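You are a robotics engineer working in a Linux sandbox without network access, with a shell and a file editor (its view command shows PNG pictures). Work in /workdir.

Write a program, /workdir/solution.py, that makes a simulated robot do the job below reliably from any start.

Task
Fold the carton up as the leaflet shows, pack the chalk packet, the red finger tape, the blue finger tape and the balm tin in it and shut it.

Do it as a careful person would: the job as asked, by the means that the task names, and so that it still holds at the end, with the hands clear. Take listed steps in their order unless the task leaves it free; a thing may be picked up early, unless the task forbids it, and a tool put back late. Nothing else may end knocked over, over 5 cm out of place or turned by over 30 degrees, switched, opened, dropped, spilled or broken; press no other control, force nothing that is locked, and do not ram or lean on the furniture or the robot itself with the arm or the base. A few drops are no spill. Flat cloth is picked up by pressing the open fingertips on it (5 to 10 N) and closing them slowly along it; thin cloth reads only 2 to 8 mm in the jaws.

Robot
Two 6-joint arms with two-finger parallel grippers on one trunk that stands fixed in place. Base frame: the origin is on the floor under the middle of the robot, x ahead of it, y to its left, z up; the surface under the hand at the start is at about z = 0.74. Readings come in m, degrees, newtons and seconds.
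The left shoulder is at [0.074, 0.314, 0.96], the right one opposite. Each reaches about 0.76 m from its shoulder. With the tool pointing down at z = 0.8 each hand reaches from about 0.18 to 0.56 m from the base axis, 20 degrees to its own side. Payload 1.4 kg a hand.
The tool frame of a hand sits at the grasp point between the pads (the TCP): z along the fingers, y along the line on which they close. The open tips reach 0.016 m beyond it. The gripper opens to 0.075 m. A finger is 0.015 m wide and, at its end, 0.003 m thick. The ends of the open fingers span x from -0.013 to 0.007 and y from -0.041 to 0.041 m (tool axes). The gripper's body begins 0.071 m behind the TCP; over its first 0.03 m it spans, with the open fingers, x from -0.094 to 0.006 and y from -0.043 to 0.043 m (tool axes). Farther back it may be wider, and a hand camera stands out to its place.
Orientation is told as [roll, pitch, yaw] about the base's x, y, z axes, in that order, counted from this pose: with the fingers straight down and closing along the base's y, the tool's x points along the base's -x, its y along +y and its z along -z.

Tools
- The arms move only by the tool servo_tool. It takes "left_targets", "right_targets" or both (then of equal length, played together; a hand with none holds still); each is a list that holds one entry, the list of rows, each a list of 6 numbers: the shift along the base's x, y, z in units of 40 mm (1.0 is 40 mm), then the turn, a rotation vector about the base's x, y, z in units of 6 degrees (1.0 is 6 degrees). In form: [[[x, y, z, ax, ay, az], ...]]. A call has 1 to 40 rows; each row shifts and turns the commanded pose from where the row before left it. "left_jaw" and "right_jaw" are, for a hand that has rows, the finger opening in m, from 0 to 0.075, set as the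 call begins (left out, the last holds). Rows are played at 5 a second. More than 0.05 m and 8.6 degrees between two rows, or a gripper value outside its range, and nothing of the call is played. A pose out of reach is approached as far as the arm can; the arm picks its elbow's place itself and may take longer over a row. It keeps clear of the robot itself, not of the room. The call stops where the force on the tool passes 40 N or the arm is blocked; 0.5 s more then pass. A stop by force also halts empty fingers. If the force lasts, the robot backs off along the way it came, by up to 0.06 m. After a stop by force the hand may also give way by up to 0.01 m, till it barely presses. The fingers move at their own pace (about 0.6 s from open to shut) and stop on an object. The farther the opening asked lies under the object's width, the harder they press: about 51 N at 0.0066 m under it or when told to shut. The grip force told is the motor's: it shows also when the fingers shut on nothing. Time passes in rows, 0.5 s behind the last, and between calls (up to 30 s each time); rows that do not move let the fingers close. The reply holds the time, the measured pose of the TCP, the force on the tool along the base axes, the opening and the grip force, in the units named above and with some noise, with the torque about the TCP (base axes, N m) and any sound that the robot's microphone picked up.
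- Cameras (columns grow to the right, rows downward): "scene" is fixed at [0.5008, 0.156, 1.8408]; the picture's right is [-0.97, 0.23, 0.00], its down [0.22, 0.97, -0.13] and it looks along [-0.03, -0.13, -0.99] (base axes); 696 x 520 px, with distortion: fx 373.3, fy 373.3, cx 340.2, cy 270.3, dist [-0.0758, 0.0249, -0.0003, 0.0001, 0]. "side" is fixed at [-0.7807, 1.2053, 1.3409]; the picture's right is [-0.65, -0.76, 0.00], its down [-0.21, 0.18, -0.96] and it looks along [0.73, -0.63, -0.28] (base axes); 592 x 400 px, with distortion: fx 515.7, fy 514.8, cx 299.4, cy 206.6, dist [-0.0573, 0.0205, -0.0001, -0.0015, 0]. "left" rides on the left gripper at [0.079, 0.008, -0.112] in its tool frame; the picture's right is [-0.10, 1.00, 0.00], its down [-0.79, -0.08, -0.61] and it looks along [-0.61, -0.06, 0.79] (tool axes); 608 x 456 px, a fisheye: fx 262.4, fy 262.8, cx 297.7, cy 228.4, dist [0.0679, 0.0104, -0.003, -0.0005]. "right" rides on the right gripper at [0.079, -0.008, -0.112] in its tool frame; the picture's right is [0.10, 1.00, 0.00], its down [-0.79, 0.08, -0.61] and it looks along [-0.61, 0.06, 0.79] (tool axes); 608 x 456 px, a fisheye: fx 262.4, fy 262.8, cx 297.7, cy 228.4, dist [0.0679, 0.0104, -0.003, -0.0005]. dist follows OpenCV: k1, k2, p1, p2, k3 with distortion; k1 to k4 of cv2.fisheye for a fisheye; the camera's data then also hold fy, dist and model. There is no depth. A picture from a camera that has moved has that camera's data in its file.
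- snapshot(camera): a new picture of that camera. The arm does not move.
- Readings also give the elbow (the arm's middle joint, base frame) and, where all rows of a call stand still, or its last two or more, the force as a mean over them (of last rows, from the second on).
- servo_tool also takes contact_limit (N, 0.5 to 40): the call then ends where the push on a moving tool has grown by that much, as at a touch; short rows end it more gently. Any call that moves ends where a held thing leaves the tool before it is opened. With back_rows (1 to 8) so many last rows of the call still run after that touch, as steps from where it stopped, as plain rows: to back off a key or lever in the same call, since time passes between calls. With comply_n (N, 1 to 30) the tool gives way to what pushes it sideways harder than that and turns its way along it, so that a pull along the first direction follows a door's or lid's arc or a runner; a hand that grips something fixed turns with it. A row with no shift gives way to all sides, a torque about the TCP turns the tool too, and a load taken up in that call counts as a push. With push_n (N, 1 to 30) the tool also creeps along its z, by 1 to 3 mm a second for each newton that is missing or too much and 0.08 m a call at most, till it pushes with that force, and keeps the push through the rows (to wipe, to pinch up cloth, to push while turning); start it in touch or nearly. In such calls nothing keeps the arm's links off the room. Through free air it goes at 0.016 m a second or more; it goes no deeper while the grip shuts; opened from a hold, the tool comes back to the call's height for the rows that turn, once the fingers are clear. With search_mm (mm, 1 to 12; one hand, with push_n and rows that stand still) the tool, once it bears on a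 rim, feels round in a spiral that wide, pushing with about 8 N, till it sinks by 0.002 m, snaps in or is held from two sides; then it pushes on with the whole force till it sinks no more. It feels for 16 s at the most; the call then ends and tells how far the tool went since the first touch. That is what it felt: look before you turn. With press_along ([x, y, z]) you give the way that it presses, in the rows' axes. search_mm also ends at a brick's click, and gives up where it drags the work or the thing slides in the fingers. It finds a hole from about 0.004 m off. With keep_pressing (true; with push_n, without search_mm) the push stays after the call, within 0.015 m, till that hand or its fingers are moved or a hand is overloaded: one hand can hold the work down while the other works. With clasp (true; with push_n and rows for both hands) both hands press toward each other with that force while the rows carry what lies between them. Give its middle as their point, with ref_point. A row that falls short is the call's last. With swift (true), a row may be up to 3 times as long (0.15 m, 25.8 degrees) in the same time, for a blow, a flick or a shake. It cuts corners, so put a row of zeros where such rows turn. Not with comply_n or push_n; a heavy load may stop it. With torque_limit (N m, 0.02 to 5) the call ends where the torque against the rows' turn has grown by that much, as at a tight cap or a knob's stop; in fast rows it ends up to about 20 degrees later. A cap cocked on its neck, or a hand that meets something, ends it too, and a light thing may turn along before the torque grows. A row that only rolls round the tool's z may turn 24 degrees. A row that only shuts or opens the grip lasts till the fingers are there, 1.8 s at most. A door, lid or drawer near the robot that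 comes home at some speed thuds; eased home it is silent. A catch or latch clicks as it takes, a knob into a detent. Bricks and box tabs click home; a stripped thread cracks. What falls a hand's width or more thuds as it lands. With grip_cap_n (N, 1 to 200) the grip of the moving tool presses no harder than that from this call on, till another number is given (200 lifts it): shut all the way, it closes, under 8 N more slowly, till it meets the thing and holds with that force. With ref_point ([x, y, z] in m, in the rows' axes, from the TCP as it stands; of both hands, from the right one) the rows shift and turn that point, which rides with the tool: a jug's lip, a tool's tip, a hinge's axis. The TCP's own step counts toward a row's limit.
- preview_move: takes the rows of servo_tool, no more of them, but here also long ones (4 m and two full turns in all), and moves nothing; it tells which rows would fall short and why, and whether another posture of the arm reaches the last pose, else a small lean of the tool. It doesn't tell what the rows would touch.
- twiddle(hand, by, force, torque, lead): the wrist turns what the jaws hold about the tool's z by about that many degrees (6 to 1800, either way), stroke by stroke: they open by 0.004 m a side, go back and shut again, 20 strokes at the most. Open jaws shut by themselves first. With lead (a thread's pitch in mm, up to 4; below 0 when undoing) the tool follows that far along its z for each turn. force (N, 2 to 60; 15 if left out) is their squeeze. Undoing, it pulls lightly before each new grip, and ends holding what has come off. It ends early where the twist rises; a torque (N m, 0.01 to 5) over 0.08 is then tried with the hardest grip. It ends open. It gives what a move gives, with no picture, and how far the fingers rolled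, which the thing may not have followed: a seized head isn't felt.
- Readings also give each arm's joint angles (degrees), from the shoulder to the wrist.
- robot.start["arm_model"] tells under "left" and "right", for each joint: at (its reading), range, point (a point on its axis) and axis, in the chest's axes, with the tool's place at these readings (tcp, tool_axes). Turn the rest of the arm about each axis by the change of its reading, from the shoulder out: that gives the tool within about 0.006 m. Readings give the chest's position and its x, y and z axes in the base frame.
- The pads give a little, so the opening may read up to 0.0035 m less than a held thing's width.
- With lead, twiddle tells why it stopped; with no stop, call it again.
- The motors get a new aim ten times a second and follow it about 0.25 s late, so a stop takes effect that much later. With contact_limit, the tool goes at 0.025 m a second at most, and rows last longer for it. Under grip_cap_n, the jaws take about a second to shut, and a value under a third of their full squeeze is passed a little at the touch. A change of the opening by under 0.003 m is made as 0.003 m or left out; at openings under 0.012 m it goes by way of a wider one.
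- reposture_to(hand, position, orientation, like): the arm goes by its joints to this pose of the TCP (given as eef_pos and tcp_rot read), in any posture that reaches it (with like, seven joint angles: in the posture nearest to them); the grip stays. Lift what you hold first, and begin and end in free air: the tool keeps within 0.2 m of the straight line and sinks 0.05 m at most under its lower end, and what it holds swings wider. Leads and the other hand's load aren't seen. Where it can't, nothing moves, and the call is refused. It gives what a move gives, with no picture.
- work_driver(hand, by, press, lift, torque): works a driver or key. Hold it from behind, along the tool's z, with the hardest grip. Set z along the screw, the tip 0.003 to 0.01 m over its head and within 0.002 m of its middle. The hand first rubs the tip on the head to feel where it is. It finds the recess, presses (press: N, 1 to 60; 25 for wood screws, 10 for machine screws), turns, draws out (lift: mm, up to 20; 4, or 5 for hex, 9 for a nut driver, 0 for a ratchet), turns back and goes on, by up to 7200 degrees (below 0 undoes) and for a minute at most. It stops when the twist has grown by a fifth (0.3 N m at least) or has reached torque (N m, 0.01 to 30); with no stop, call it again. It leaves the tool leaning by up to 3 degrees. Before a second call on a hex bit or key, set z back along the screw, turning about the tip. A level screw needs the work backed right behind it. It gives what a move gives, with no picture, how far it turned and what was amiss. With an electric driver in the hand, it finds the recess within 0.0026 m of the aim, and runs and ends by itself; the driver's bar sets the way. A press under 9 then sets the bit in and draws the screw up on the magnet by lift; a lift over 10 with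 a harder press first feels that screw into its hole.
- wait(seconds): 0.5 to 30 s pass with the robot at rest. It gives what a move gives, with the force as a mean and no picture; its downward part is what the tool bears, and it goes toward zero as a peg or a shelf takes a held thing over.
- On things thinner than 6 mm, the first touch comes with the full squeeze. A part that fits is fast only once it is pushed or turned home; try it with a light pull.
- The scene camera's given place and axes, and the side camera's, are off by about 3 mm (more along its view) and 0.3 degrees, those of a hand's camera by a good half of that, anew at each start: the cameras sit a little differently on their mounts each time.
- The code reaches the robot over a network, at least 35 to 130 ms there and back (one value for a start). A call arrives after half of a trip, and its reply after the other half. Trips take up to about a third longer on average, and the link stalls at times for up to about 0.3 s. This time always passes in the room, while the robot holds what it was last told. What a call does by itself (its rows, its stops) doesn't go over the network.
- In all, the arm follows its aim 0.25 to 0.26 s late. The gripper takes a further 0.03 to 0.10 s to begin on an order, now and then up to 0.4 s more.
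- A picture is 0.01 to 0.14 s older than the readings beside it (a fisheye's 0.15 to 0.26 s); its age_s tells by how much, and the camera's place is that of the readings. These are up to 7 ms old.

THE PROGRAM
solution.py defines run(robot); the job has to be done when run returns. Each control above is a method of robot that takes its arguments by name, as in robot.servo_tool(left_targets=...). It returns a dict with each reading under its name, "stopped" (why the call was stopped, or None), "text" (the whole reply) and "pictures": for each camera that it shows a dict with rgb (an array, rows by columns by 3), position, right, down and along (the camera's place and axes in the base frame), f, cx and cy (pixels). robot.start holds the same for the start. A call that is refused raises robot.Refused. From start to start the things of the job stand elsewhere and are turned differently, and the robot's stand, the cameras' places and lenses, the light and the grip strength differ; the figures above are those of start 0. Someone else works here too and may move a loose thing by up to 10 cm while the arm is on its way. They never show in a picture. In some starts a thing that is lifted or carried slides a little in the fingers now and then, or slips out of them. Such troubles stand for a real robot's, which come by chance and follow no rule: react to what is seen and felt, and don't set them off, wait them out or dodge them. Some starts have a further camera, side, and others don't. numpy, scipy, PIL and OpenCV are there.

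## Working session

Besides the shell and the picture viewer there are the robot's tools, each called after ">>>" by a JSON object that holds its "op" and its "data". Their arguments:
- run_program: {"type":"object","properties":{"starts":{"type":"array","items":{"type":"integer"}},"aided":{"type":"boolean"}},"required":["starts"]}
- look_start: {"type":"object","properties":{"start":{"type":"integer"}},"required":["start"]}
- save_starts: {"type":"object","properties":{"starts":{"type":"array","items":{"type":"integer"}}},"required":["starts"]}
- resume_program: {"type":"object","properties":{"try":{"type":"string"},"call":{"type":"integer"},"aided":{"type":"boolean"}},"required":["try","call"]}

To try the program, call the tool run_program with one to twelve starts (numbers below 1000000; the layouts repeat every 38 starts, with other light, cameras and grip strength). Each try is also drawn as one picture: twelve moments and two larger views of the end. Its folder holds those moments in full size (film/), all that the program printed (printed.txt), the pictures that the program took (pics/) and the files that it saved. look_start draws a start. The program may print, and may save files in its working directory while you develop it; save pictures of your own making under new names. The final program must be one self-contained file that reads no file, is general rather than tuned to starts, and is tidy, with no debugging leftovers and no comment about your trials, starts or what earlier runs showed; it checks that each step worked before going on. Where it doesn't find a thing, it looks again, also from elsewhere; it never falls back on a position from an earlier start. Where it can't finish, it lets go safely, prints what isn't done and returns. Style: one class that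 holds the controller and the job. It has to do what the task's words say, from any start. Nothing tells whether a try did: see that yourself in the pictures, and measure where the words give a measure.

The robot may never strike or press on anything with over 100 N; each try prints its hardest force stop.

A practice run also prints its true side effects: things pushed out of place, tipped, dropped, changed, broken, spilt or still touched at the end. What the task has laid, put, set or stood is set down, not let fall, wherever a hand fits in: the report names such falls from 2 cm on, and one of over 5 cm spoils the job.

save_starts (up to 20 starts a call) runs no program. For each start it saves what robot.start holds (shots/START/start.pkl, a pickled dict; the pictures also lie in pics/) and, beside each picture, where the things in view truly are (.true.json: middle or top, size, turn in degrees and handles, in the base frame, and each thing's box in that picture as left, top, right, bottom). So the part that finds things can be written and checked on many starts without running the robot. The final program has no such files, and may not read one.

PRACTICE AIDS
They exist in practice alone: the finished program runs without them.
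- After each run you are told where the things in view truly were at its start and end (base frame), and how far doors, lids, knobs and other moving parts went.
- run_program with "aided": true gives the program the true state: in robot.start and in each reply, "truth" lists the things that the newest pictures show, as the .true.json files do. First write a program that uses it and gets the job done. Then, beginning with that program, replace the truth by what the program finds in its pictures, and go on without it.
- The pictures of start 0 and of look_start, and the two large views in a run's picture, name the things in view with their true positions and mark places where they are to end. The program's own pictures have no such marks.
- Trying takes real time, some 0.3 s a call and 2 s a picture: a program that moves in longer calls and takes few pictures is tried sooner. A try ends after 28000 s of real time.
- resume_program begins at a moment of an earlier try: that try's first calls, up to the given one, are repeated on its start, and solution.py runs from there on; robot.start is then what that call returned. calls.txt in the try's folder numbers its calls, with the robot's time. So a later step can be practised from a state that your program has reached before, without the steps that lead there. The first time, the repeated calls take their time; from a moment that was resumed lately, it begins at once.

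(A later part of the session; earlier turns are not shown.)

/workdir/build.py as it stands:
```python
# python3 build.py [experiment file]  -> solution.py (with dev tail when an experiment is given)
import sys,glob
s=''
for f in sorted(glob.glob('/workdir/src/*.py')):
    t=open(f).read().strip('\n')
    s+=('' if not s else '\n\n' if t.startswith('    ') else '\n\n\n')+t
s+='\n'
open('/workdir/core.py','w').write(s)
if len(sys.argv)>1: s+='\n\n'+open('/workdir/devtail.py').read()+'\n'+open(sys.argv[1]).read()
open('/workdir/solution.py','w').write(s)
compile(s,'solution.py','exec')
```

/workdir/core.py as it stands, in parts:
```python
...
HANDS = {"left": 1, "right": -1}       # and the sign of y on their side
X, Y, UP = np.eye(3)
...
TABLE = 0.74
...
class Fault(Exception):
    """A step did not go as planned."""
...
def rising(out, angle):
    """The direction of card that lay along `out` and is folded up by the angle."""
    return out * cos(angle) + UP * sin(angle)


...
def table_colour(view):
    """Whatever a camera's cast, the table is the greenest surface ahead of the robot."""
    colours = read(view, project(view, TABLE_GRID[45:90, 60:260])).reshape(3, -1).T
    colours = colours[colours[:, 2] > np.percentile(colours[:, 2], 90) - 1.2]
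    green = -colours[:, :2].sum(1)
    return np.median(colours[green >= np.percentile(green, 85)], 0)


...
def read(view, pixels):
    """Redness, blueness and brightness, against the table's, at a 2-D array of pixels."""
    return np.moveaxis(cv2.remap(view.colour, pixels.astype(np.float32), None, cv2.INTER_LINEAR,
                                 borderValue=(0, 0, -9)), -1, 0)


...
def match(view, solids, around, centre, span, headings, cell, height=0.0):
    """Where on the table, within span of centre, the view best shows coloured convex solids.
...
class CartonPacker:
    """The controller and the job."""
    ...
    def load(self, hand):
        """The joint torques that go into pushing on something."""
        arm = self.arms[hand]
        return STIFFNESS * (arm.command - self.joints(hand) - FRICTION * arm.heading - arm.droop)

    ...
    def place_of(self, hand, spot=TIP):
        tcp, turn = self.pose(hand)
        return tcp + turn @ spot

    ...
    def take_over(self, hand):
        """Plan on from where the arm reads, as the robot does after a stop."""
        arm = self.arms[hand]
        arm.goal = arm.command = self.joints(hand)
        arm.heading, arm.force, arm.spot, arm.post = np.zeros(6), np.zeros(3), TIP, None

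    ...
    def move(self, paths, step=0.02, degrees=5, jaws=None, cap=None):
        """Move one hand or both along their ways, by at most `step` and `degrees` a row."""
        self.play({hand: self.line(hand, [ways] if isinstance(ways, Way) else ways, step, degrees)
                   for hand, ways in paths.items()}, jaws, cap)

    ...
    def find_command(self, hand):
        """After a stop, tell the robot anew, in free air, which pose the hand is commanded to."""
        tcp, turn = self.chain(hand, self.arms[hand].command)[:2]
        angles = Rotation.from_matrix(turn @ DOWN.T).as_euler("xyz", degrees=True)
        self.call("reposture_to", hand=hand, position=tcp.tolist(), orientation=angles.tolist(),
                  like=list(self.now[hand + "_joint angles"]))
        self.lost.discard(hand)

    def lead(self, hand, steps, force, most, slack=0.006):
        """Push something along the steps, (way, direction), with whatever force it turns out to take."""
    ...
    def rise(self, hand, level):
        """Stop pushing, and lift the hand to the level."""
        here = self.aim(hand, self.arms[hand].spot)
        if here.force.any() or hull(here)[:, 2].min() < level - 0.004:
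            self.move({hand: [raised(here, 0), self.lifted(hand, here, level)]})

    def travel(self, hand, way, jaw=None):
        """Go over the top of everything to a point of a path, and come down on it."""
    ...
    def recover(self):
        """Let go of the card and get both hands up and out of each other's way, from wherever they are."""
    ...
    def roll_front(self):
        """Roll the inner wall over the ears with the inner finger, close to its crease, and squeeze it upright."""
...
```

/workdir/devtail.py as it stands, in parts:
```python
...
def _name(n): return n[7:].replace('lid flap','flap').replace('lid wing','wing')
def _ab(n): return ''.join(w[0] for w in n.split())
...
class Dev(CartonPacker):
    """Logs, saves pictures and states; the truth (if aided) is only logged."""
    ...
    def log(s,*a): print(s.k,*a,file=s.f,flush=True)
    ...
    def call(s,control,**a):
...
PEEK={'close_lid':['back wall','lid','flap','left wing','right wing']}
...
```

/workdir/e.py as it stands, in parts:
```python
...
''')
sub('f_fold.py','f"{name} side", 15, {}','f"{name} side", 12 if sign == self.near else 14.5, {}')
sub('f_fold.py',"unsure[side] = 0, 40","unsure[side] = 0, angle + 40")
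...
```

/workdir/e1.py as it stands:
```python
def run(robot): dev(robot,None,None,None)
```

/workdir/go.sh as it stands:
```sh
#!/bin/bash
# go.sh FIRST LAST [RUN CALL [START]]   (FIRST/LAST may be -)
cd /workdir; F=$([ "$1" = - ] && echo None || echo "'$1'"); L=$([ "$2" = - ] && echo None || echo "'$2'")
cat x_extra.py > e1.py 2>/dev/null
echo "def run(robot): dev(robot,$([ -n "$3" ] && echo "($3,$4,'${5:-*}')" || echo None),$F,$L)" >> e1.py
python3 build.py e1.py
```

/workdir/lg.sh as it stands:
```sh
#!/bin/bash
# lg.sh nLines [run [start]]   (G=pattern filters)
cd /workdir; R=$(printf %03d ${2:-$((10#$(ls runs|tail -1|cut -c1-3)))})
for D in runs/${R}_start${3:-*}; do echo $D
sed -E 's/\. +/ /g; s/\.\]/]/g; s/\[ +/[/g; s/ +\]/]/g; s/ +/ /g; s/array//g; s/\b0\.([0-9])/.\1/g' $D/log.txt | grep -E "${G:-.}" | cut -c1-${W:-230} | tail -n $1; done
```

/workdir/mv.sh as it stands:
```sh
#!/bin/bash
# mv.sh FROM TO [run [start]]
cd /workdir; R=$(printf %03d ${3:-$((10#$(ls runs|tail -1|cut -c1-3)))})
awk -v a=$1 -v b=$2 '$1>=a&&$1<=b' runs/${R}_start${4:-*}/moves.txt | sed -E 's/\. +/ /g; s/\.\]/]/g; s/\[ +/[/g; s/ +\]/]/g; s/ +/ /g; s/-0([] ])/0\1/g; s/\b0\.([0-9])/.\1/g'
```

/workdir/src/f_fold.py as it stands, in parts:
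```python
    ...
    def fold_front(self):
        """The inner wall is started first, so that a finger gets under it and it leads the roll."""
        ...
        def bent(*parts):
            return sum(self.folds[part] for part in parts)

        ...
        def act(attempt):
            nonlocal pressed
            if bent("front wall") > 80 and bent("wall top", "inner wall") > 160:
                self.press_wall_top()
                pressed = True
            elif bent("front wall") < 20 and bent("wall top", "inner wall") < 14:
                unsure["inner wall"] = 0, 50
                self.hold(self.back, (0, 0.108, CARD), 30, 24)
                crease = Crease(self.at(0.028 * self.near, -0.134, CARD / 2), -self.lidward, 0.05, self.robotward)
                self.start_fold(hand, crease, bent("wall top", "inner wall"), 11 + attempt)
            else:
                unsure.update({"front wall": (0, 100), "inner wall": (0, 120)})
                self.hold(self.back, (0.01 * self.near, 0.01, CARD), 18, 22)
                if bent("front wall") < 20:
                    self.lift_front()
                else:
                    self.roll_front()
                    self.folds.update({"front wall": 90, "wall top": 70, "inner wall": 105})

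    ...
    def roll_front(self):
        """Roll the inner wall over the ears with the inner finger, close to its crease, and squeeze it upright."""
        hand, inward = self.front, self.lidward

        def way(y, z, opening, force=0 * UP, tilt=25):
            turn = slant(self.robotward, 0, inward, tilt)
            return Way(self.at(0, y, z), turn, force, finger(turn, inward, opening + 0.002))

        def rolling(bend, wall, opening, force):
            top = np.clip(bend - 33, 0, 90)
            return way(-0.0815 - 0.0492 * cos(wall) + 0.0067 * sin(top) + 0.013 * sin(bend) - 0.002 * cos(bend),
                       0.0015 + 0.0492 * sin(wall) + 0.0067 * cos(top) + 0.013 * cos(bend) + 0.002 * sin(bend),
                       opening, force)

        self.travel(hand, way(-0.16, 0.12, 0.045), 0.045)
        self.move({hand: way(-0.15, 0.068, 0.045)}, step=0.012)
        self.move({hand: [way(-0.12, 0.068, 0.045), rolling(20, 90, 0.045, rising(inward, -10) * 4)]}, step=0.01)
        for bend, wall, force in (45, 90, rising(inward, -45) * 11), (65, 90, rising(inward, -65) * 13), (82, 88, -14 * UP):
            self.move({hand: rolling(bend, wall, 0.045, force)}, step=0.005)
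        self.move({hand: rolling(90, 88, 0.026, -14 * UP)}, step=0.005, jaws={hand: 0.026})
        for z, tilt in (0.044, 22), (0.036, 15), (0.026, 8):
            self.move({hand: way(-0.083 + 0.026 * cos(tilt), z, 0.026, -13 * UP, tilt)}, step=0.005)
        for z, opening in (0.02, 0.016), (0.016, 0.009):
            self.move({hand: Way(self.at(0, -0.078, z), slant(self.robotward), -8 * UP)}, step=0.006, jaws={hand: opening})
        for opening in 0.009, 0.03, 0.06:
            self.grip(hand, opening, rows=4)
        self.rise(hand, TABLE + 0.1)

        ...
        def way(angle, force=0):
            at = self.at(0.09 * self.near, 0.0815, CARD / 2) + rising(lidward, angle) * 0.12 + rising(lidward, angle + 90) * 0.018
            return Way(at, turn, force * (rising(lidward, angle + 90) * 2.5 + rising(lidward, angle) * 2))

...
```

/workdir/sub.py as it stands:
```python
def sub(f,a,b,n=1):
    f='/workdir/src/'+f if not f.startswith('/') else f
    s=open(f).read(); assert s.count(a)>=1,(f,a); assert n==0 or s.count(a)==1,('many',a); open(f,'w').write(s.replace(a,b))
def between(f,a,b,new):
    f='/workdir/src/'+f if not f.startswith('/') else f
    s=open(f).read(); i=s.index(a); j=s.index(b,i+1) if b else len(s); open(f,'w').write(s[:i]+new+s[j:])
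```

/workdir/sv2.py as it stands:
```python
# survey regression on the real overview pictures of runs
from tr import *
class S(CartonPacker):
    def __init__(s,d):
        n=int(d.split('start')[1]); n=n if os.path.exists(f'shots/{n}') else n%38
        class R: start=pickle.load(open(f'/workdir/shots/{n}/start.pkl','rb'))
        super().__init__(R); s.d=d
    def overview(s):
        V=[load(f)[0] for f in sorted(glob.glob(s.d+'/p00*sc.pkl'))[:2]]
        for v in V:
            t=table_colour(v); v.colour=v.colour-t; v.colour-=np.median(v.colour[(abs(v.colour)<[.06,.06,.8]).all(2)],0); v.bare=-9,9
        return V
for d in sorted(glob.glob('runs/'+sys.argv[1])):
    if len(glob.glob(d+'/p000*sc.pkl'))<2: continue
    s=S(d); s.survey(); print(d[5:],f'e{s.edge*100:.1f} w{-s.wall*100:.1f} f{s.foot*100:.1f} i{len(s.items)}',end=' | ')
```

```bash
cd /workdir && cat > sides.py <<'E'
import pickle,glob,sys,re
for D in sorted(glob.glob('runs/'+sys.argv[1])):
    L=open(D+'/log.txt').read().splitlines()
    a=[int(l.split()[0]) for l in L if '#### right_side' in l]; b=[int(l.split()[0]) for l in L if '> roll_front' in l]
    if not a or not b: continue
    ev={int(l.split()[0])+.5:l.split()[2][:5] for l in L if re.match(r'\d+  > ',l) and a[0]<=int(l.split()[0])<b[0]}
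    for f in glob.glob(D+'/p*.pkl'):
        k=int(f[-10:-6])
        if a[0]-2<=k<=b[0]:
            d=pickle.load(open(f,'rb')); T={t['name'][7:]:t['now'] for t in d['truth'] if 'now' in t}
            ev[k]='[%s %s]'%tuple(f"{T[p]:.0f}" if p in T else '?' for p in('right side','left side'))
    print(D[5:],' '.join(ev[k] for k in sorted(ev)))
E
python3 sides.py "08*"; ./lg.sh 200 81 57 | awk '$1>=745 && $1<=823'
```

```text
080_start38 [? ?] [? ?] swing [? ?] [? ?] [? ?] start [? ?] lift_ [89 89]
080_start42 [? ?] [? ?] swing [? ?] [? ?] swing [? ?] [? ?] start [? ?] start [? ?] lift_ [85 92]
080_start43 [? ?] [? ?] swing [? ?] [? ?] swing [? ?] [? ?] start [? ?] start [? ?] lift_ [83 89]
081_start42 [? ?] [? ?] swing [? ?] [? ?] swing [? ?] [? ?] start [? ?] start [? ?] lift_ [84 92]
081_start43 [? ?] [? ?] swing [? ?] [? ?] [? ?] start [? ?] lift_ [83 89]
081_start57 [? ?] [? ?] swing [? ?] [? ?] swing [? ?] [? ?] start [? ?] lift_ [85 86]
081_start58 [? ?] [? ?] swing [? ?] [? ?] swing [? ?] [? ?] start [? ?] start [? ?] lift_ [89 92]
755 le [.436 .055] 178.5 q=191,.52 e=[.3 -2.1 -.5] lfe=51/52
755 > squeeze_ear left 51.368 .014
777 le [.438 .057] 178.8 q=203,.54 e=[2.3 -.2 -.2] lfe=91/89 lbe=83/89
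777 #### right_side -1 t=812 real=667
782 le [.438 .057] 178.8 q=217,.63 e=[1.7 -.4 -.2] ls=84 lbe=82/89
782 > swing left 72.0 97.0
800 le [.438 .056] 178.7 q=219,.63 e=[1.4 -.6 -.3] ls=88 lbe=82/89
800 #### right_side 1 t=829 real=687
805 le [.436 .054] 178.5 q=222,.68 e=[-.2 -2.9 -.5] rs=86 lbe=82/89
805 > swing left 72.0 97.0
823 le [.437 .056] 178.7 q=234,.81 e=[.9 -1.1 -.3] rs=93 lbe=81/89
823 #### fold_front t=845 real=704
```

```bash
cd /workdir && cat > ed.py <<'E'
from sub import *
between('/workdir/devtail.py',"            s.call('snapshot',camera=s.front); seen","PEEK={","""            s.peek(PEEK[(set(names)&set(PEEK)).pop()])
    def peek(s,parts):
        seen=set(); keep=s.file
        for cam in 'scene',s.back,s.front:
            if not set(parts)<=seen: s.call('snapshot',camera=cam); seen|={_name(t['name']) for t in s.truth if 'now' in t}
        s.file=keep; s.log('      ~',*[f"{_ab(p)}={s.ang[p]:.0f}" for p in parts if p in seen],f'tilt{s.ttilt}' if s.ttilt>1 else '')
""")
E
python3 ed.py; cat x_extra.py; cat > x_extra.py <<'E'
FR=['front wall','wall top','inner wall','left side','right side','left front ear','right front ear']
PEEK['roll_front']=FR
_n=Dev.note
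def note(s,*a):
    try: _n(s,*a)
    finally: s.peek(FR)
Dev.note=note
_r=Dev.__init__
def init(s,*a):
    _r(s,*a)
    if not hasattr(s,'seeded'): s.seeded=1; s.table_colour={c:t for c,t in s.table_colour.items()}
Dev.__init__=init
def once(s):
    CartonPacker.roll_front(s); s.peek(FR); raise KeyError
Dev.roll_front=once
E
./go.sh rs1 front 81 777 57
```

```text
(no output)
```

>>> {"op": "resume_program", "data": {"try": "runs/081_start57", "call": 777, "aided": true}}

```text
start 57: the program ran to its end; ended at 994 s after 207 calls; force stops 0; side effects: kit box is still touched; picture: runs/085_start57/film.png
truly, at the start (base frame, m): carton middle [0.522, 0.134, 0.741], turned 148.0 degrees; chalk packet middle [0.736, 0.405, 0.752], turned -78.0 degrees; carton inside top [0.521, 0.133, 0.743], turned 148.0 degrees; finger tape middle [0.445, 0.372, 0.75], turned -85.0 degrees; finger tape middle [0.502, -0.229, 0.75], turned -83.0 degrees; balm tin middle [0.742, -0.264, 0.75], turned 109.0 degrees; carton right lid wing middle [0.316, 0.016, 0.741], turned to 0.0 degrees (shut 90.0, open 0.0); carton right side middle [0.42, 0.199, 0.741], turned to 0.0 degrees (shut 90.0, open 0.0); carton right back ear middle [0.363, 0.109, 0.741], turned to 0.0 degrees (shut 90.0, open 0.0); carton lid flap middle [0.36, -0.123, 0.741], turned to 0.0 degrees (shut 90.0, open 0.0); carton lid middle [0.411, -0.041, 0.741], turned to -0.0 degrees (shut 90.0, open 0.0); carton right front ear middle [0.477, 0.29, 0.741], turned to -0.0 degrees (shut 90.0, open 0.0); carton back wall middle [0.465, 0.044, 0.741], turned to -0.0 degrees (shut 90.0, open 0.0); carton front wall middle [0.579, 0.224, 0.741], turned to -0.0 degrees (shut 90.0, open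 0.0); carton left lid wing middle [0.504, -0.103, 0.741], turned to 0.0 degrees (shut 90.0, open 0.0); carton wall top middle [0.594, 0.248, 0.741], turned to -0.0 degrees (shut 90.0, open 0.0)
truly, at the end (base frame, m): carton middle [0.436, 0.053, 0.741], turned 179.0 degrees; chalk packet middle [0.736, 0.405, 0.752], turned -78.0 degrees; carton inside top [0.436, 0.051, 0.743], turned 179.0 degrees; finger tape middle [0.446, 0.444, 0.75], turned -76.0 degrees; finger tape middle [0.506, -0.35, 0.75], turned -99.0 degrees; balm tin middle [0.742, -0.264, 0.75], turned 109.0 degrees; carton wall top middle [0.438, 0.131, 0.791], turned to 78.1 degrees (shut 90.0, open 0.0); carton right back ear middle [0.365, -0.026, 0.766], turned to 85.4 degrees (shut 90.0, open 0.0); carton right side middle [0.339, 0.055, 0.766], turned to 90.0 degrees (shut 90.0, open 0.0); carton inner wall middle [0.437, 0.128, 0.768], turned to 100.9 degrees (shut 90.0, open 0.0); carton front wall middle [0.438, 0.135, 0.766], turned to 89.5 degrees (shut 90.0, open 0.0); carton back wall middle [0.433, -0.053, 0.741], turned to 0.0 degrees (shut 90.0, open 0.0); carton left back ear middle [0.503, -0.027, 0.767], turned to 89.0 degrees (shut 90.0, open 0.0); carton right front ear middle [0.37, 0.133, 0.766], turned to 89.6 degrees (shut 90.0, open 0.0); carton left side middle [0.533, 0.051, 0.766], turned to 88.6 degrees (shut 90.0, open 0.0); carton left front ear middle [0.505, 0.13, 0.767], turned to 89.6 degrees (shut 90.0, open 0.0)
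truly, parts that move: carton right lid wing turns from 90 (shut) to 0 (open) degrees: 0 at the start, 0 to 0.1 on the way, 0.1 at the end; carton right side turns from 90 (shut) to 0 (open) degrees: 0 at the start, 0 to 158.4 on the way, 90 at the end; carton right back ear turns from 90 (shut) to 0 (open) degrees: 0 at the start, -70.8 to 164.2 on the way, 85.4 at the end; carton lid flap turns from 90 (shut) to 0 (open) degrees: 0 at the start, 0 to 0 on the way, 0 at the end; carton lid turns from 90 (shut) to 0 (open) degrees: -0 at the start, -0.2 to 0.1 on the way, 0 at the end; carton right front ear turns from 90 (shut) to 0 (open) degrees: -0 at the start, -70.9 to 166.2 on the way, 89.6 at the end; carton back wall turns from 90 (shut) to 0 (open) degrees: -0 at the start, -0 to 3.2 on the way, 0 at the end; carton front wall turns from 90 (shut) to 0 (open) degrees: -0 at the start, -0.1 to 90.7 on the way, 89.5 at the end
```

```bash
cd /workdir && W=150 ./lg.sh 50; ./mv.sh 900 1100 | tail -18
```

```text
runs/085_start57
777 #### right_side -1 t=812 real=0
782 le [.438 .056] 178.7 q=216,.64 e=[1.9 -.7 -.3] ls=84 lbe=83/89
785 ~ fw=-0 wt=0 iw=0 lfe=89 rfe=89 
785 > swing left 72.0 97.0
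803 le [.438 .057] 178.8 q=223,.64 e=[1.5 -.4 -.2] ls=88 lbe=82/89
806 ~ fw=-0 wt=0 iw=-0 lfe=89 rfe=89 
806 #### right_side 1 t=829 real=21
811 le [.436 .054] 178.5 q=225,.69 e=[-.2 -2.8 -.5] rs=86 lbe=83/89
814 ~ fw=-0 wt=0 iw=-0 lfe=89 rfe=89 
814 > swing left 72.0 97.0
832 le [.437 .056] 178.7 q=229,.79 e=[1 -.9 -.3] rs=93 lbe=82/89
835 ~ fw=-0 wt=0 iw=0 lfe=89 rfe=89 
835 #### fold_front t=846 real=40
840 le [.436 .056] 178.6 q=261,.59 e=[-.6 -1.4 -.4]
843 ~ fw=-0 wt=0 iw=0 lfe=89 rfe=89 
843 > start_fold left .0 11.0
872 le [.435 .055] 178.5 q=268,.56 e=[-1.1 -1.8 -.5] iw=13/8
875 ~ fw=-0 wt=4 iw=8 lfe=89 rfe=88 
875 > start_fold left 12.713 12.0
904 le [.435 .055] 178.3 q=250,.57 e=[-1.5 -1.5 -.7] iw=24/20
907 ~ fw=-0 wt=5 iw=20 lfe=89 rfe=88 
915 > lift_front
930 le [.435 .055] 178.5 q=272,.59 e=[-1 -2 -.5] fw=45/45 wt=0/7 iw=29/22
931 ~ fw=45 wt=7 iw=22 ls=86 rs=86 lfe=89 rfe=89 
940 ~ fw=45 wt=7 iw=22 ls=86 rs=86 lfe=89 rfe=89 
943 ~ fw=90 wt=9 iw=24 ls=86 rs=86 lfe=90 rfe=90 
946 ~ fw=91 wt=23 iw=45 ls=86 rs=86 lfe=94 rfe=93 
949 ~ fw=91 wt=44 iw=46 ls=86 rs=86 lfe=96 rfe=94 
952 ~ fw=87 wt=88 iw=47 ls=89 rs=89 lfe=89 rfe=89 
955 ~ fw=88 wt=96 iw=53 ls=90 rs=90 lfe=90 rfe=90 
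958 ~ fw=89 wt=97 iw=56 ls=90 rs=90 lfe=90 rfe=90 
961 ~ fw=89 wt=97 iw=62 ls=90 rs=90 lfe=90 rfe=90 
964 ~ fw=89 wt=97 iw=62 ls=90 rs=90 lfe=90 rfe=90 
966 !! STOP stopped in row 5 (left hand): the held thing left the tool; the commanded pose is now the measured one
969 ~ fw=89 wt=71 iw=102 ls=90 rs=90 lfe=90 rfe=90 
971 !! STOP stopped in row 1 (left hand): the held thing left the tool; the commanded pose is now the measured one
974 ~ fw=90 wt=76 iw=104 ls=89 rs=90 lfe=90 rfe=90 
976 ~ fw=90 wt=76 iw=104 ls=89 rs=90 lfe=90 rfe=90 
978 ~ fw=90 wt=77 iw=103 ls=89 rs=90 lfe=90 rfe=90 
980 ~ fw=90 wt=78 iw=101 ls=89 rs=90 lfe=90 rfe=90 
983 ~ fw=90 wt=78 iw=101 ls=89 rs=90 lfe=90 rfe=90 
983 EXC [('dev', 1807), ('f', 1792), ('fold_front', 1307), ('fold', 1046), ('persist', 450), ('act_or_slide', 1040), ('act', 1304), ('once', 1825)] Ke
984 truth {'f': 0, 'rbe': 85, 'rw': 0, 'rs': 90, 'l': 0, 'bw': 0, 'lw': 0, 'rfe': 90, 'lbe': 89, 'fw': 90, 'wt': 78, 'iw': 101, 'ls': 89, 'lfe': 90}
933 l [0 -121 109] err [.1 0 -2.1] dr [0 0 0] F [0 0 1] w 74.9 g .0
935 l [0 -161 140] err [0 1.4 1] dr [1 0 0] F [0 0 0] w 45.1 g .0
937 l [0 -160 122] err [.1 .2 1.4] dr [0 -1 0] F [0 0 0] w 45.1 g .1
939 l [-1 -151 69] err [.7 1.2 1.1] dr [0 -1 0] F [-1 0 -1] w 45.1 g .0
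942 l [0 -74 73] err [-.4 -5.4 3.1] dr [-1 -1 0] F [-1 -2 0] w 44.8 g .0
945 l [-2 -63 66] err [1.4 -9.8 -2.1] dr [-1 0 0] F [0 -5 -6] w 44.8 g .1
948 l [-2 -58 58] err [2.3 -8.9 -5.3] dr [-1 0 0] F [0 -3 -9] w 45.1 g .7
951 l [-1 -64 41] err [1.1 -2 -17.6] dr [1 -1 0] F [-1 3 -8] w 45.5 g 2.9
954 l [-2 -65 34] err [1.7 .6 -22] dr [1 -1 0] F [-1 3 -7] w 26.9 g 2.7
957 l [0 -61 23] err [.1 2 -21] dr [1 -1 0] F [-1 2 -7] w 26.9 g 1.7
960 l [5 -60 12] err [-5.2 2.2 -24.5] dr [1 0 0] F [-1 2 -5] w 26.6 g 1.8
963 l [6 -57 5] err [-6.3 .3 -21.3] dr [1 1 0] F [0 2 -6] w 26.2 g 3.1
968 l [7 -79 3] err [-7.3 1 -17] dr [0 2 0] F [0 1 -2] w 17.1 g .7
973 l [6 -80 3] err [-6 2.4 -13.2] dr [0 1 0] F [0 0 -3] w 9.5 g 6.5
975 l [6 -80 3] err [-5.9 2.6 -13.2] dr [1 1 0] F [0 0 -3] w 9.5 g 6.3
977 l [6 -91 3] err [-6 12.7 -12.6] dr [3 1 0] F [0 -1 -4] w 30.1 g .1
979 l [6 -104 6] err [-5.4 26.3 -10.3] dr [5 1 1] F [0 -3 -5] w 59.8 g .1
982 l [-1 -85 98] err [.9 6.7 -1.7] dr [2 0 0] F [0 -1 0] w 60.2 g .1
```

```bash
cd /workdir && cat > ed.py <<'E'
from sub import *
between('f_fold.py','        self.travel(hand, way(-0.16, 0.12, 0.045), 0.045)','        self.move({hand: rolling(90, 88, 0.026','''        if self.folds["wall top"] + self.folds["inner wall"] < 50:
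            opening = 0.045
            self.travel(hand, way(-0.15, 0.068, opening), opening)
            self.move({hand: [way(-0.12, 0.068, opening), rolling(20, 90, opening, rising(inward, -10) * 4)]}, step=0.01)
            for bend, force in (45, 11), (65, 13):
                self.move({hand: rolling(bend, 90, opening, rising(inward, -bend) * force)}, step=0.005)
        else:       # card that is bent already would slide from under the inner finger, so the outer one raises the wall
            self.travel(hand, way(-0.15, 0.064, 0.037, tilt=45), 0.037)
            self.lead(hand, [(way(y, 0.064, 0.037, tilt=45), inward) for y in (-0.1, -0.08, -0.068, -0.06)], 1, 6, slack=0.003)
            opening = 0.028
        for force, relief in (14, 0), (19, 1.5), (24, 3):
            pressing = rolling(82, 88, opening, -force * UP - relief * inward)
            self.move({hand: pressing}, step=0.005, jaws={hand: opening})
            if self.place_of(hand, pressing.spot)[2] < TABLE + 0.051:
                break
        else:
            self.rise(hand, TABLE + 0.1)
            raise Fault("the inner wall does not go over the ears")
''')
sub('f_fold.py','bent("wall top", "inner wall") < 14','bent("wall top", "inner wall") < 18')
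E
python3 ed.py; sed -i '/^def once/,$d' x_extra.py; sed -i '/^_r=Dev/,$d' x_extra.py; cat x_extra.py; ls runs/081_start57/st_*; cat >> x_extra.py <<'E'
def _front(c):
    c.now=c.robot.start; c.k=927
    c.folds.update({'front wall':57,'wall top':0,'inner wall':75}); c.place=np.array([.439,.056,178.4])
    for h in HANDS: c.take_over(h); c.find_command(h)
    c.fold_front(); c.recover()
_f=_flat
_flat=lambda c:_f(c)+[('x',lambda:_front(c))]
E
./go.sh x x 81 823 57; sed -n '925,928p' runs/081_start57/calls.txt | cut -c1-100
```

```text
FR=['front wall','wall top','inner wall','left side','right side','left front ear','right front ear']
PEEK['roll_front']=FR
_n=Dev.note
def note(s,*a):
    try: _n(s,*a)
    finally: s.peek(FR)
Dev.note=note
runs/081_start57/st_0257.pkl
runs/081_start57/st_0307.pkl
runs/081_start57/st_0366.pkl
runs/081_start57/st_0470.pkl
runs/081_start57/st_0504.pkl
runs/081_start57/st_0579.pkl
runs/081_start57/st_0632.pkl
runs/081_start57/st_0679.pkl
runs/081_start57/st_0732.pkl
runs/081_start57/st_0777.pkl
runs/081_start57/st_0800.pkl
runs/081_start57/st_0823.pkl
runs/081_start57/st_1217.pkl
925 962.4 s servo_tool
926 963.4 s wait
927 963.5 s snapshot
928 965.6 s preview_move
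```

>>> {"op": "resume_program", "data": {"try": "runs/081_start57", "call": 927, "aided": true}}

```text
start 57: the program ran to its end; ended at 1116 s after 156 calls; force stops 1, the hardest at 40 N; side effects: none; picture: runs/086_start57/film.png
truly, at the start (base frame, m): carton middle [0.522, 0.134, 0.741], turned 148.0 degrees; chalk packet middle [0.736, 0.405, 0.752], turned -78.0 degrees; carton inside top [0.521, 0.133, 0.743], turned 148.0 degrees; finger tape middle [0.445, 0.372, 0.75], turned -85.0 degrees; finger tape middle [0.502, -0.229, 0.75], turned -83.0 degrees; balm tin middle [0.742, -0.264, 0.75], turned 109.0 degrees; carton right lid wing middle [0.316, 0.016, 0.741], turned to 0.0 degrees (shut 90.0, open 0.0); carton right side middle [0.42, 0.199, 0.741], turned to 0.0 degrees (shut 90.0, open 0.0); carton right back ear middle [0.363, 0.109, 0.741], turned to 0.0 degrees (shut 90.0, open 0.0); carton lid flap middle [0.36, -0.123, 0.741], turned to 0.0 degrees (shut 90.0, open 0.0); carton lid middle [0.411, -0.041, 0.741], turned to -0.0 degrees (shut 90.0, open 0.0); carton right front ear middle [0.477, 0.29, 0.741], turned to -0.0 degrees (shut 90.0, open 0.0); carton back wall middle [0.465, 0.044, 0.741], turned to -0.0 degrees (shut 90.0, open 0.0); carton front wall middle [0.579, 0.224, 0.741], turned to -0.0 degrees (shut 90.0, open 0.0); carton left lid wing middle [0.504, -0.103, 0.741], turned to 0.0 degrees (shut 90.0, open 0.0); carton wall top middle [0.594, 0.248, 0.741], turned to -0.0 degrees (shut 90.0, open 0.0)
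truly, at the end (base frame, m): carton middle [0.438, 0.05, 0.742], turned 178.0 degrees; chalk packet middle [0.736, 0.405, 0.752], turned -78.0 degrees; carton inside top [0.437, 0.048, 0.743], turned 178.0 degrees; finger tape middle [0.446, 0.444, 0.75], turned -76.0 degrees; finger tape middle [0.506, -0.35, 0.75], turned -99.0 degrees; balm tin middle [0.742, -0.264, 0.75], turned 109.0 degrees; carton lid flap middle [0.427, -0.254, 0.742], turned to 0.0 degrees (shut 90.0, open 0.0); carton right lid wing middle [0.32, -0.157, 0.742], turned to 0.1 degrees (shut 90.0, open 0.0); carton right front ear middle [0.374, 0.13, 0.765], turned to 89.6 degrees (shut 90.0, open 0.0); carton wall top middle [0.44, 0.128, 0.791], turned to 89.4 degrees (shut 90.0, open 0.0); carton lid middle [0.43, -0.158, 0.741], turned to 0.0 degrees (shut 90.0, open 0.0); carton front wall middle [0.44, 0.131, 0.766], turned to 89.4 degrees (shut 90.0, open 0.0); carton inner wall middle [0.44, 0.124, 0.766], turned to 89.7 degrees (shut 90.0, open 0.0); carton right side middle [0.342, 0.053, 0.766], turned to 91.5 degrees (shut 90.0, open 0.0); carton left front ear middle [0.508, 0.126, 0.766], turned to 89.6 degrees (shut 90.0, open 0.0); carton left lid wing middle [0.541, -0.165, 0.742], turned to 0.1 degrees (shut 90.0, open 0.0)
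truly, parts that move: carton right lid wing turns from 90 (shut) to 0 (open) degrees: 0 at the start, 0 to 0.1 on the way, 0.1 at the end; carton right side turns from 90 (shut) to 0 (open) degrees: 0 at the start, 0 to 92 on the way, 91.5 at the end; carton right back ear turns from 90 (shut) to 0 (open) degrees: 0 at the start, 0 to 85.5 on the way, 85.4 at the end; carton lid flap turns from 90 (shut) to 0 (open) degrees: 0 at the start, 0 to 0 on the way, 0 at the end; carton lid turns from 90 (shut) to 0 (open) degrees: -0 at the start, -0 to 0.1 on the way, 0 at the end; carton right front ear turns from 90 (shut) to 0 (open) degrees: -0 at the start, -0 to 111.1 on the way, 89.6 at the end; carton back wall turns from 90 (shut) to 0 (open) degrees: -0 at the start, -0 to 1 on the way, -0 at the end; carton front wall turns from 90 (shut) to 0 (open) degrees: -0 at the start, -0.1 to 91.9 on the way, 89.4 at the end
Trying again: the inner wall does not go over the ears
```

```bash
cd /workdir && W=150 ./lg.sh 40; ./mv.sh 945 990 | grep " l " | sed -E 's/dr \[[^]]*\] //; s/ g .*//' | head -20
```

```text
runs/086_start57
929 #### fold_front t=965 real=1
934 le [.438 .056] 178.3 q=284,.67 e=[.1 2 .3] wt=0/54 iw=75/20
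935 ~ fw=52 wt=54 iw=20 ls=86 rs=92 lfe=89 rfe=89 
941 > roll_front
948 ~ fw=52 wt=54 iw=20 ls=86 rs=92 lfe=89 rfe=89 
951 ~ fw=66 wt=56 iw=20 ls=86 rs=92 lfe=89 rfe=89 
954 ~ fw=76 wt=58 iw=20 ls=86 rs=92 lfe=89 rfe=89 
957 ~ fw=82 wt=59 iw=20 ls=86 rs=92 lfe=89 rfe=89 
960 ~ fw=82 wt=85 iw=32 ls=90 rs=92 lfe=89 rfe=89 
963 ~ fw=83 wt=85 iw=32 ls=90 rs=92 lfe=89 rfe=89 
966 ~ fw=83 wt=83 iw=37 ls=90 rs=92 lfe=89 rfe=89 
968 !! FAULT Fault('the inner wall does not go over the ears') [('act_or_slide', 1040), ('act', 1304), ('f', 1805), ('roll_front', 1356)] 
982 le [.438 .053] 178.2 q=273,.68 e=[-.1 -.5 .2] fw=56/52 wt=0/54 iw=76/20 rs=97/92
983 ~ fw=52 wt=54 iw=20 ls=87 rs=92 lfe=89 rfe=89 
989 > roll_front
996 ~ fw=53 wt=54 iw=20 ls=87 rs=92 lfe=89 rfe=89 
999 ~ fw=70 wt=57 iw=20 ls=87 rs=92 lfe=89 rfe=89 
1002 ~ fw=79 wt=58 iw=20 ls=87 rs=92 lfe=89 rfe=89 
1005 ~ fw=83 wt=60 iw=20 ls=87 rs=92 lfe=89 rfe=89 
1008 ~ fw=85 wt=87 iw=33 ls=90 rs=92 lfe=89 rfe=90 
1011 ~ fw=85 wt=87 iw=36 ls=90 rs=92 lfe=89 rfe=90 
1014 ~ fw=88 wt=98 iw=47 ls=90 rs=92 lfe=90 rfe=90 
1017 ~ fw=89 wt=98 iw=61 ls=90 rs=92 lfe=90 rfe=90 
1020 ~ fw=89 wt=97 iw=62 ls=90 rs=92 lfe=90 rfe=90 
1022 !! STOP stopped in row 5 (left hand): the held thing left the tool; the commanded pose is now the measured one
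1025 ~ fw=90 wt=80 iw=99 ls=89 rs=92 lfe=90 rfe=90 
1027 SOUND heard: click, click
1028 ~ fw=90 wt=82 iw=99 ls=89 rs=92 lfe=90 rfe=90 
1030 ~ fw=90 wt=82 iw=99 ls=89 rs=92 lfe=90 rfe=90 
1032 ~ fw=90 wt=82 iw=98 ls=89 rs=92 lfe=90 rfe=90 
1034 ~ fw=90 wt=82 iw=98 ls=89 rs=92 lfe=90 rfe=90 
1042 le [.44 .055] 178.4 q=217,.60 e=[1 1.4 .4] wt=88/82 iw=92/97
1043 ~ fw=90 wt=82 iw=97 ls=89 rs=92 lfe=90 rfe=90 
1043 > press_wall_top
1077 le [.439 .055] 178.5 q=266,.62 e=[.2 .3 .5]
1078 ~ fw=89 wt=89 iw=90 ls=89 rs=92 lfe=90 rfe=90 
1082 #### end t=1116 real=162
1083 truth {'f': 0, 'rbe': 85, 'rw': 0, 'rs': 92, 'l': 0, 'bw': 0, 'lw': 0, 'rfe': 90, 'lbe': 89, 'fw': 89, 'wt': 89, 'iw': 90, 'ls': 89, 'lfe': 90}
945 l [0 -151 65] err [-.2 1 .7] F [0 0 0] w 36.7
947 l [1 -99 63] err [-.8 -.9 -1.5] F [0 -1 0] w 36.7
950 l [1 -82 65] err [-.5 1.6 1] F [0 -2 -1] w 36.7
953 l [1 -71 64] err [-.6 2.5 .3] F [0 -2 -1] w 36.7
956 l [0 -62 64] err [-.3 1.8 .2] F [0 -3 -1] w 36.7
959 l [-2 -63 51] err [1.8 -2.5 -7.6] F [-1 1 -12] w 28.3
962 l [-3 -63 53] err [3.1 -3.1 -6.3] F [-1 3 -17] w 28.3
965 l [-4 -62 53] err [3.9 -4.1 -5.6] F [0 5 -21] w 28.7
968 l [1 -69 119] err [-1.3 3.6 -4.9] F [0 0 3] w 27.6
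969 l [2 -69 121] err [-2.2 4 -3.2] F [1 0 2] w 74.2
971 l [3 -70 149] err [-3.2 4.4 -4.5] F [0 0 3] w 74.2
973 l [155 -279 142] err [1 -.3 1.7] F [0 0 -1] w 74.2
980 l [-1 -122 112] err [.6 1.7 2.2] F [0 0 -1] w 74.2
```

```bash
cd /workdir && cat > ed.py <<'E'
from sub import *
sub('f_fold.py','''            opening = 0.045
            self.travel''','''            opening, push = 0.045, 0
            self.travel''')
sub('f_fold.py','(-0.1, -0.08, -0.068, -0.06)]','(-0.1, -0.08, -0.066, -0.056)]')
sub('f_fold.py','''            opening = 0.028
        for force, relief in (14, 0), (19, 1.5), (24, 3):
            pressing = rolling(82, 88, opening, -force * UP - relief * inward)
''','''            opening, push = 0.028, 3
        for more in 0, 3, 6, 9:
            pressing = rolling(82, 88, opening, (push + more) * inward - (14 + more) * UP)
''')
E
python3 ed.py; ./go.sh x x 81 823 57; ./lg.sh 200 81 58 | awk '$1>=1234'| grep -v "item\|carry" | cut -c1-150
```

```text
runs/081_start58
1234 le [.412 -.018] 355.0 q=256,.87 e=[.1 .6 0] f=59/58
1234 #### fold_back t=1368 real=1222
1239 le [.411 -.018] 355.2 q=348,.87 e=[-.6 .6 .2]
1247 > lift_lid
1264 le [.413 -.017] 355.2 q=392,.88 e=[.6 .5 .2] bw=17/17 ls=97/92
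1264 > push_back_wall
1302 le [.411 -.018] 355.0 q=270,.79 e=[-.7 -.6 -0] fw=95/89 bw=33/35 ls=97/92
1315 le [.411 -.02] 355.1 q=205,.84 e=[-1.3 -2.4 .1] ls=97/92
1324 > set_aside chalk packet
1357 le [.411 -.019] 355.0 q=214,.86 e=[-1.1 -2.1 -0] ls=97/92
1387 le [.411 -.019] 355.0 q=200,.83 e=[-1.5 -1.8 -0]
1428 le [.412 -.018] 355.4 q=226,.85 e=[.1 .3 .4]
1433 le [.413 -.018] 355.6 q=229,.85 e=[.6 .2 .6]
1469 le [.413 -.018] 355.6 q=221,.84 e=[.7 .2 .6]
1480 ri [.411 -.015] 355.4 q=437,.71 e=[-1.3 3.3 .4]
1511 ri [.413 -.016] 355.1 q=437,.74 e=[.7 1.7 .1]
1516 ri [.413 -.017] 355.1 q=429,.73 e=[.9 1.6 .1]
1547 ri [.413 -.017] 355.0 q=425,.73 e=[.8 .8 0]
1547 #### shut t=1761 real=1509
1552 ri [.413 -.018] 355.3 q=359,.80 e=[1.3 .6 .3] lw=97/90
1552 > close_lid
1559 ~ f=55 lw=90 
1568 ~ l=-1 f=55 rw=102 lw=90 
1571 ~ l=1 f=55 rw=102 lw=90 
1574 ~ l=3 f=55 rw=102 lw=90 
1577 ~ l=4 f=55 rw=102 lw=90 
1580 ~ l=6 f=55 rw=102 lw=90 
1583 ~ bw=90 l=18 f=55 rw=102 lw=90 
1586 ~ bw=90 l=33 f=55 rw=102 lw=90 
1589 ~ bw=90 l=43 rw=102 lw=90 
1592 ~ bw=90 l=44 rw=102 lw=90 
1595 ~ bw=90 l=44 rw=102 lw=90 
1598 ~ bw=90 l=44 rw=102 lw=90 
1601 ~ bw=90 l=44 rw=102 lw=90 
1604 ~ bw=90 l=50 f=55 rw=102 
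1607 ~ bw=90 l=54 f=55 rw=102 
1610 ~ bw=90 l=54 f=55 rw=102 
1613 ~ bw=90 l=55 f=55 rw=102 
1616 ~ bw=90 l=55 f=55 rw=102 
1619 ~ bw=90 l=55 f=56 rw=102 
1622 ~ bw=90 l=55 f=63 rw=102 
1625 ~ bw=90 l=55 f=64 rw=102 
1628 ~ bw=90 l=55 f=64 rw=102 
1631 ~ bw=90 l=55 f=64 rw=102 
1634 ~ bw=90 l=55 f=77 rw=102 
1637 ~ bw=90 l=55 f=90 rw=102 
1640 ~ bw=90 l=56 f=100 rw=102 
1643 ~ bw=90 l=56 f=100 rw=102 
1646 ~ bw=90 l=55 f=101 rw=102 
1649 ~ bw=90 l=55 f=102 rw=102 
1652 ~ bw=90 l=55 f=103 rw=102 
1655 ~ bw=90 l=55 f=104 rw=102 
1657 ~ bw=90 l=55 f=104 rw=102 
1660 ~ bw=90 l=55 f=104 rw=102 
1662 ~ bw=90 l=55 f=104 rw=102 
1665 ~ bw=90 l=55 f=104 rw=102 
1668 ~ bw=90 l=84 f=52 rw=102 lw=90 
1670 > press_lid
1691 ri [.407 -.092] 354.8 q=249,.65 e=[-.8 2.3 -.2] bw=55 l=41/47 lw=97/90
1691 > close_lid
1700 ~ bw=51 rw=103 
1709 ~ l=47 f=52 rw=103 lw=90 
1712 ~ l=54 f=52 rw=103 lw=90 
1715 ~ bw=65 l=60 f=52 rw=103 lw=90 
1718 ~ bw=67 l=59 f=52 rw=103 lw=90 
1721 ~ bw=68 l=59 f=52 rw=103 lw=89 
1724 ~ bw=69 l=59 f=52 rw=103 lw=89 
1727 ~ bw=71 l=58 f=52 rw=103 lw=89 
1730 ~ bw=73 l=58 f=52 rw=103 lw=90 
1733 ~ bw=76 l=59 f=52 rw=103 lw=90 
1736 ~ bw=78 l=59 f=52 rw=103 lw=90 
1739 ~ bw=83 l=62 f=52 rw=103 lw=91 
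1742 ~ bw=87 l=85 f=52 
1745 ~ bw=87 l=86 f=52 
1748 ~ bw=87 l=86 f=52 
1751 ~ bw=87 l=86 f=52 
1754 ~ bw=87 l=86 f=52 
1757 ~ bw=87 l=87 f=50 
1760 ~ bw=87 l=87 f=49 
1763 ~ bw=87 l=87 f=49 
1766 ~ bw=87 l=87 f=49 
1769 ~ bw=87 l=88 f=39 
1772 ~ bw=87 l=88 f=38 
1775 ~ bw=87 l=89 f=37 
1778 ~ bw=87 l=89 f=37 
1781 ~ bw=87 l=89 f=36 
1784 ~ bw=87 l=89 f=32 
1787 ~ bw=87 l=89 f=32 
1789 ~ bw=87 l=89 f=31 
1792 ~ bw=87 l=89 f=30 
1794 ~ bw=87 l=89 f=30 
1797 ~ bw=87 l=89 f=30 
1800 ~ bw=87 l=89 f=30 rw=102 lw=91 
1802 > press_lid
1823 ri [.404 -.165] 354.2 q=226,.61 e=[.2 1.7 .2] bw=63 l=41/55 f=52/46 lw=97/90
1823 > close_lid
1832 ~ bw=52 rw=102 
1841 ~ l=55 f=46 rw=102 lw=90 
1844 ~ bw=60 l=59 f=46 rw=102 lw=90 
1847 ~ bw=61 l=62 f=46 rw=102 lw=90 
1850 ~ bw=61 l=62 f=46 rw=102 lw=90 
1853 ~ bw=62 l=62 f=46 rw=102 lw=90 
1856 ~ bw=63 l=61 f=46 rw=102 lw=90 
1859 ~ bw=64 l=61 f=46 rw=102 lw=90 
1862 ~ bw=65 l=60 f=46 rw=102 lw=90 
1865 ~ bw=66 l=60 f=46 rw=102 lw=90 
1868 ~ bw=67 l=59 f=46 rw=102 lw=89 
1870 !! STOP stopped in row 17 (right hand): the arm was blocked; the commanded pose is now the measured one
1870 !! FAULT Fault('stopped in row 17 (right hand): the arm was blocked; the commanded pose is now the measured one') [('act', 1642), ('f', 1771), ('
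1889 ri [.406 -.185] 354.2 q=220,.65 e=[2 -1.1 .2] bw=59 l=45/55 f=52/46 lw=97/89
1889 > close_lid
1893 !! STOP stopped in row 7 (right hand): the arm was blocked; the commanded pose is now the measured one
1893 !! FAULT Fault('stopped in row 7 (right hand): the arm was blocked; the commanded pose is now the measured one') [('act', 1642), ('f', 1771), ('c
1901 !! FAULT OutOfReach('the work is too far for the right hand') [('look', 1634), ('peer', 1012), ('choose', 528)] 
1901 !! FAULT OutOfReach('the work is too far for the right hand') [('look', 1634), ('peer', 1012), ('choose', 528)] 
1901 #### end t=2060 real=1885
1902 truth {'ls': 91, 'lfe': 90, 'lbe': 90, 'iw': 89, 'wt': 90, 'fw': 89, 'bw': 67, 'lw': 89, 'l': 55, 'rfe': 90, 'f': 46, 'rw': 102, 'rbe': 90, 'rs':
```

>>> {"op": "resume_program", "data": {"try": "runs/081_start57", "call": 927, "aided": true}}

```text
start 57: the program ran to its end; ended at 1122 s after 173 calls; force stops 1, the hardest at 40 N; side effects: none; picture: runs/087_start57/film.png
truly, at the start (base frame, m): carton middle [0.522, 0.134, 0.741], turned 148.0 degrees; chalk packet middle [0.736, 0.405, 0.752], turned -78.0 degrees; carton inside top [0.521, 0.133, 0.743], turned 148.0 degrees; finger tape middle [0.445, 0.372, 0.75], turned -85.0 degrees; finger tape middle [0.502, -0.229, 0.75], turned -83.0 degrees; balm tin middle [0.742, -0.264, 0.75], turned 109.0 degrees; carton right lid wing middle [0.316, 0.016, 0.741], turned to 0.0 degrees (shut 90.0, open 0.0); carton right side middle [0.42, 0.199, 0.741], turned to 0.0 degrees (shut 90.0, open 0.0); carton right back ear middle [0.363, 0.109, 0.741], turned to 0.0 degrees (shut 90.0, open 0.0); carton lid flap middle [0.36, -0.123, 0.741], turned to 0.0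 degrees (shut 90.0, open 0.0); carton lid middle [0.411, -0.041, 0.741], turned to -0.0 degrees (shut 90.0, open 0.0); carton right front ear middle [0.477, 0.29, 0.741], turned to -0.0 degrees (shut 90.0, open 0.0); carton back wall middle [0.465, 0.044, 0.741], turned to -0.0 degrees (shut 90.0, open 0.0); carton front wall middle [0.579, 0.224, 0.741], turned to -0.0 degrees (shut 90.0, open 0.0); carton left lid wing middle [0.504, -0.103, 0.741], turned to 0.0 degrees (shut 90.0, open 0.0); carton wall top middle [0.594, 0.248, 0.741], turned to -0.0 degrees (shut 90.0, open 0.0)
truly, at the end (base frame, m): carton middle [0.437, 0.049, 0.742], turned 178.0 degrees; chalk packet middle [0.736, 0.405, 0.752], turned -78.0 degrees; carton inside top [0.437, 0.048, 0.743], turned 178.0 degrees; finger tape middle [0.446, 0.444, 0.75], turned -76.0 degrees; finger tape middle [0.506, -0.35, 0.75], turned -99.0 degrees; balm tin middle [0.742, -0.264, 0.75], turned 109.0 degrees; carton lid flap middle [0.427, -0.254, 0.742], turned to 0.0 degrees (shut 90.0, open 0.0); carton right lid wing middle [0.319, -0.157, 0.742], turned to 0.1 degrees (shut 90.0, open 0.0); carton right front ear middle [0.373, 0.13, 0.765], turned to 89.6 degrees (shut 90.0, open 0.0); carton wall top middle [0.44, 0.128, 0.791], turned to 89.6 degrees (shut 90.0, open 0.0); carton lid middle [0.43, -0.158, 0.741], turned to 0.0 degrees (shut 90.0, open 0.0); carton front wall middle [0.44, 0.131, 0.766], turned to 89.4 degrees (shut 90.0, open 0.0); carton inner wall middle [0.44, 0.124, 0.766], turned to 89.6 degrees (shut 90.0, open 0.0); carton right side middle [0.342, 0.053, 0.766], turned to 91.5 degrees (shut 90.0, open 0.0); carton left lid wing middle [0.541, -0.165, 0.742], turned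 to 0.1 degrees (shut 90.0, open 0.0); carton right back ear middle [0.366, -0.029, 0.765], turned to 85.4 degrees (shut 90.0, open 0.0)
truly, parts that move: carton right lid wing turns from 90 (shut) to 0 (open) degrees: 0 at the start, 0 to 0.1 on the way, 0.1 at the end; carton right side turns from 90 (shut) to 0 (open) degrees: 0 at the start, 0 to 91.6 on the way, 91.5 at the end; carton right back ear turns from 90 (shut) to 0 (open) degrees: 0 at the start, 0 to 85.4 on the way, 85.4 at the end; carton lid flap turns from 90 (shut) to 0 (open) degrees: 0 at the start, 0 to 0 on the way, 0 at the end; carton lid turns from 90 (shut) to 0 (open) degrees: -0 at the start, -0 to -0 on the way, 0 at the end; carton right front ear turns from 90 (shut) to 0 (open) degrees: -0 at the start, -0 to 89.6 on the way, 89.6 at the end; carton back wall turns from 90 (shut) to 0 (open) degrees: -0 at the start, -0 to -0 on the way, -0 at the end; carton front wall turns from 90 (shut) to 0 (open) degrees: -0 at the start, -0 to 89.8 on the way, 89.4 at the end
Trying again: stopped in row 1 (left hand): the force on the tool passed its limit at 40 N (the readings are from after the stop); the commanded pose is now the measured one
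```

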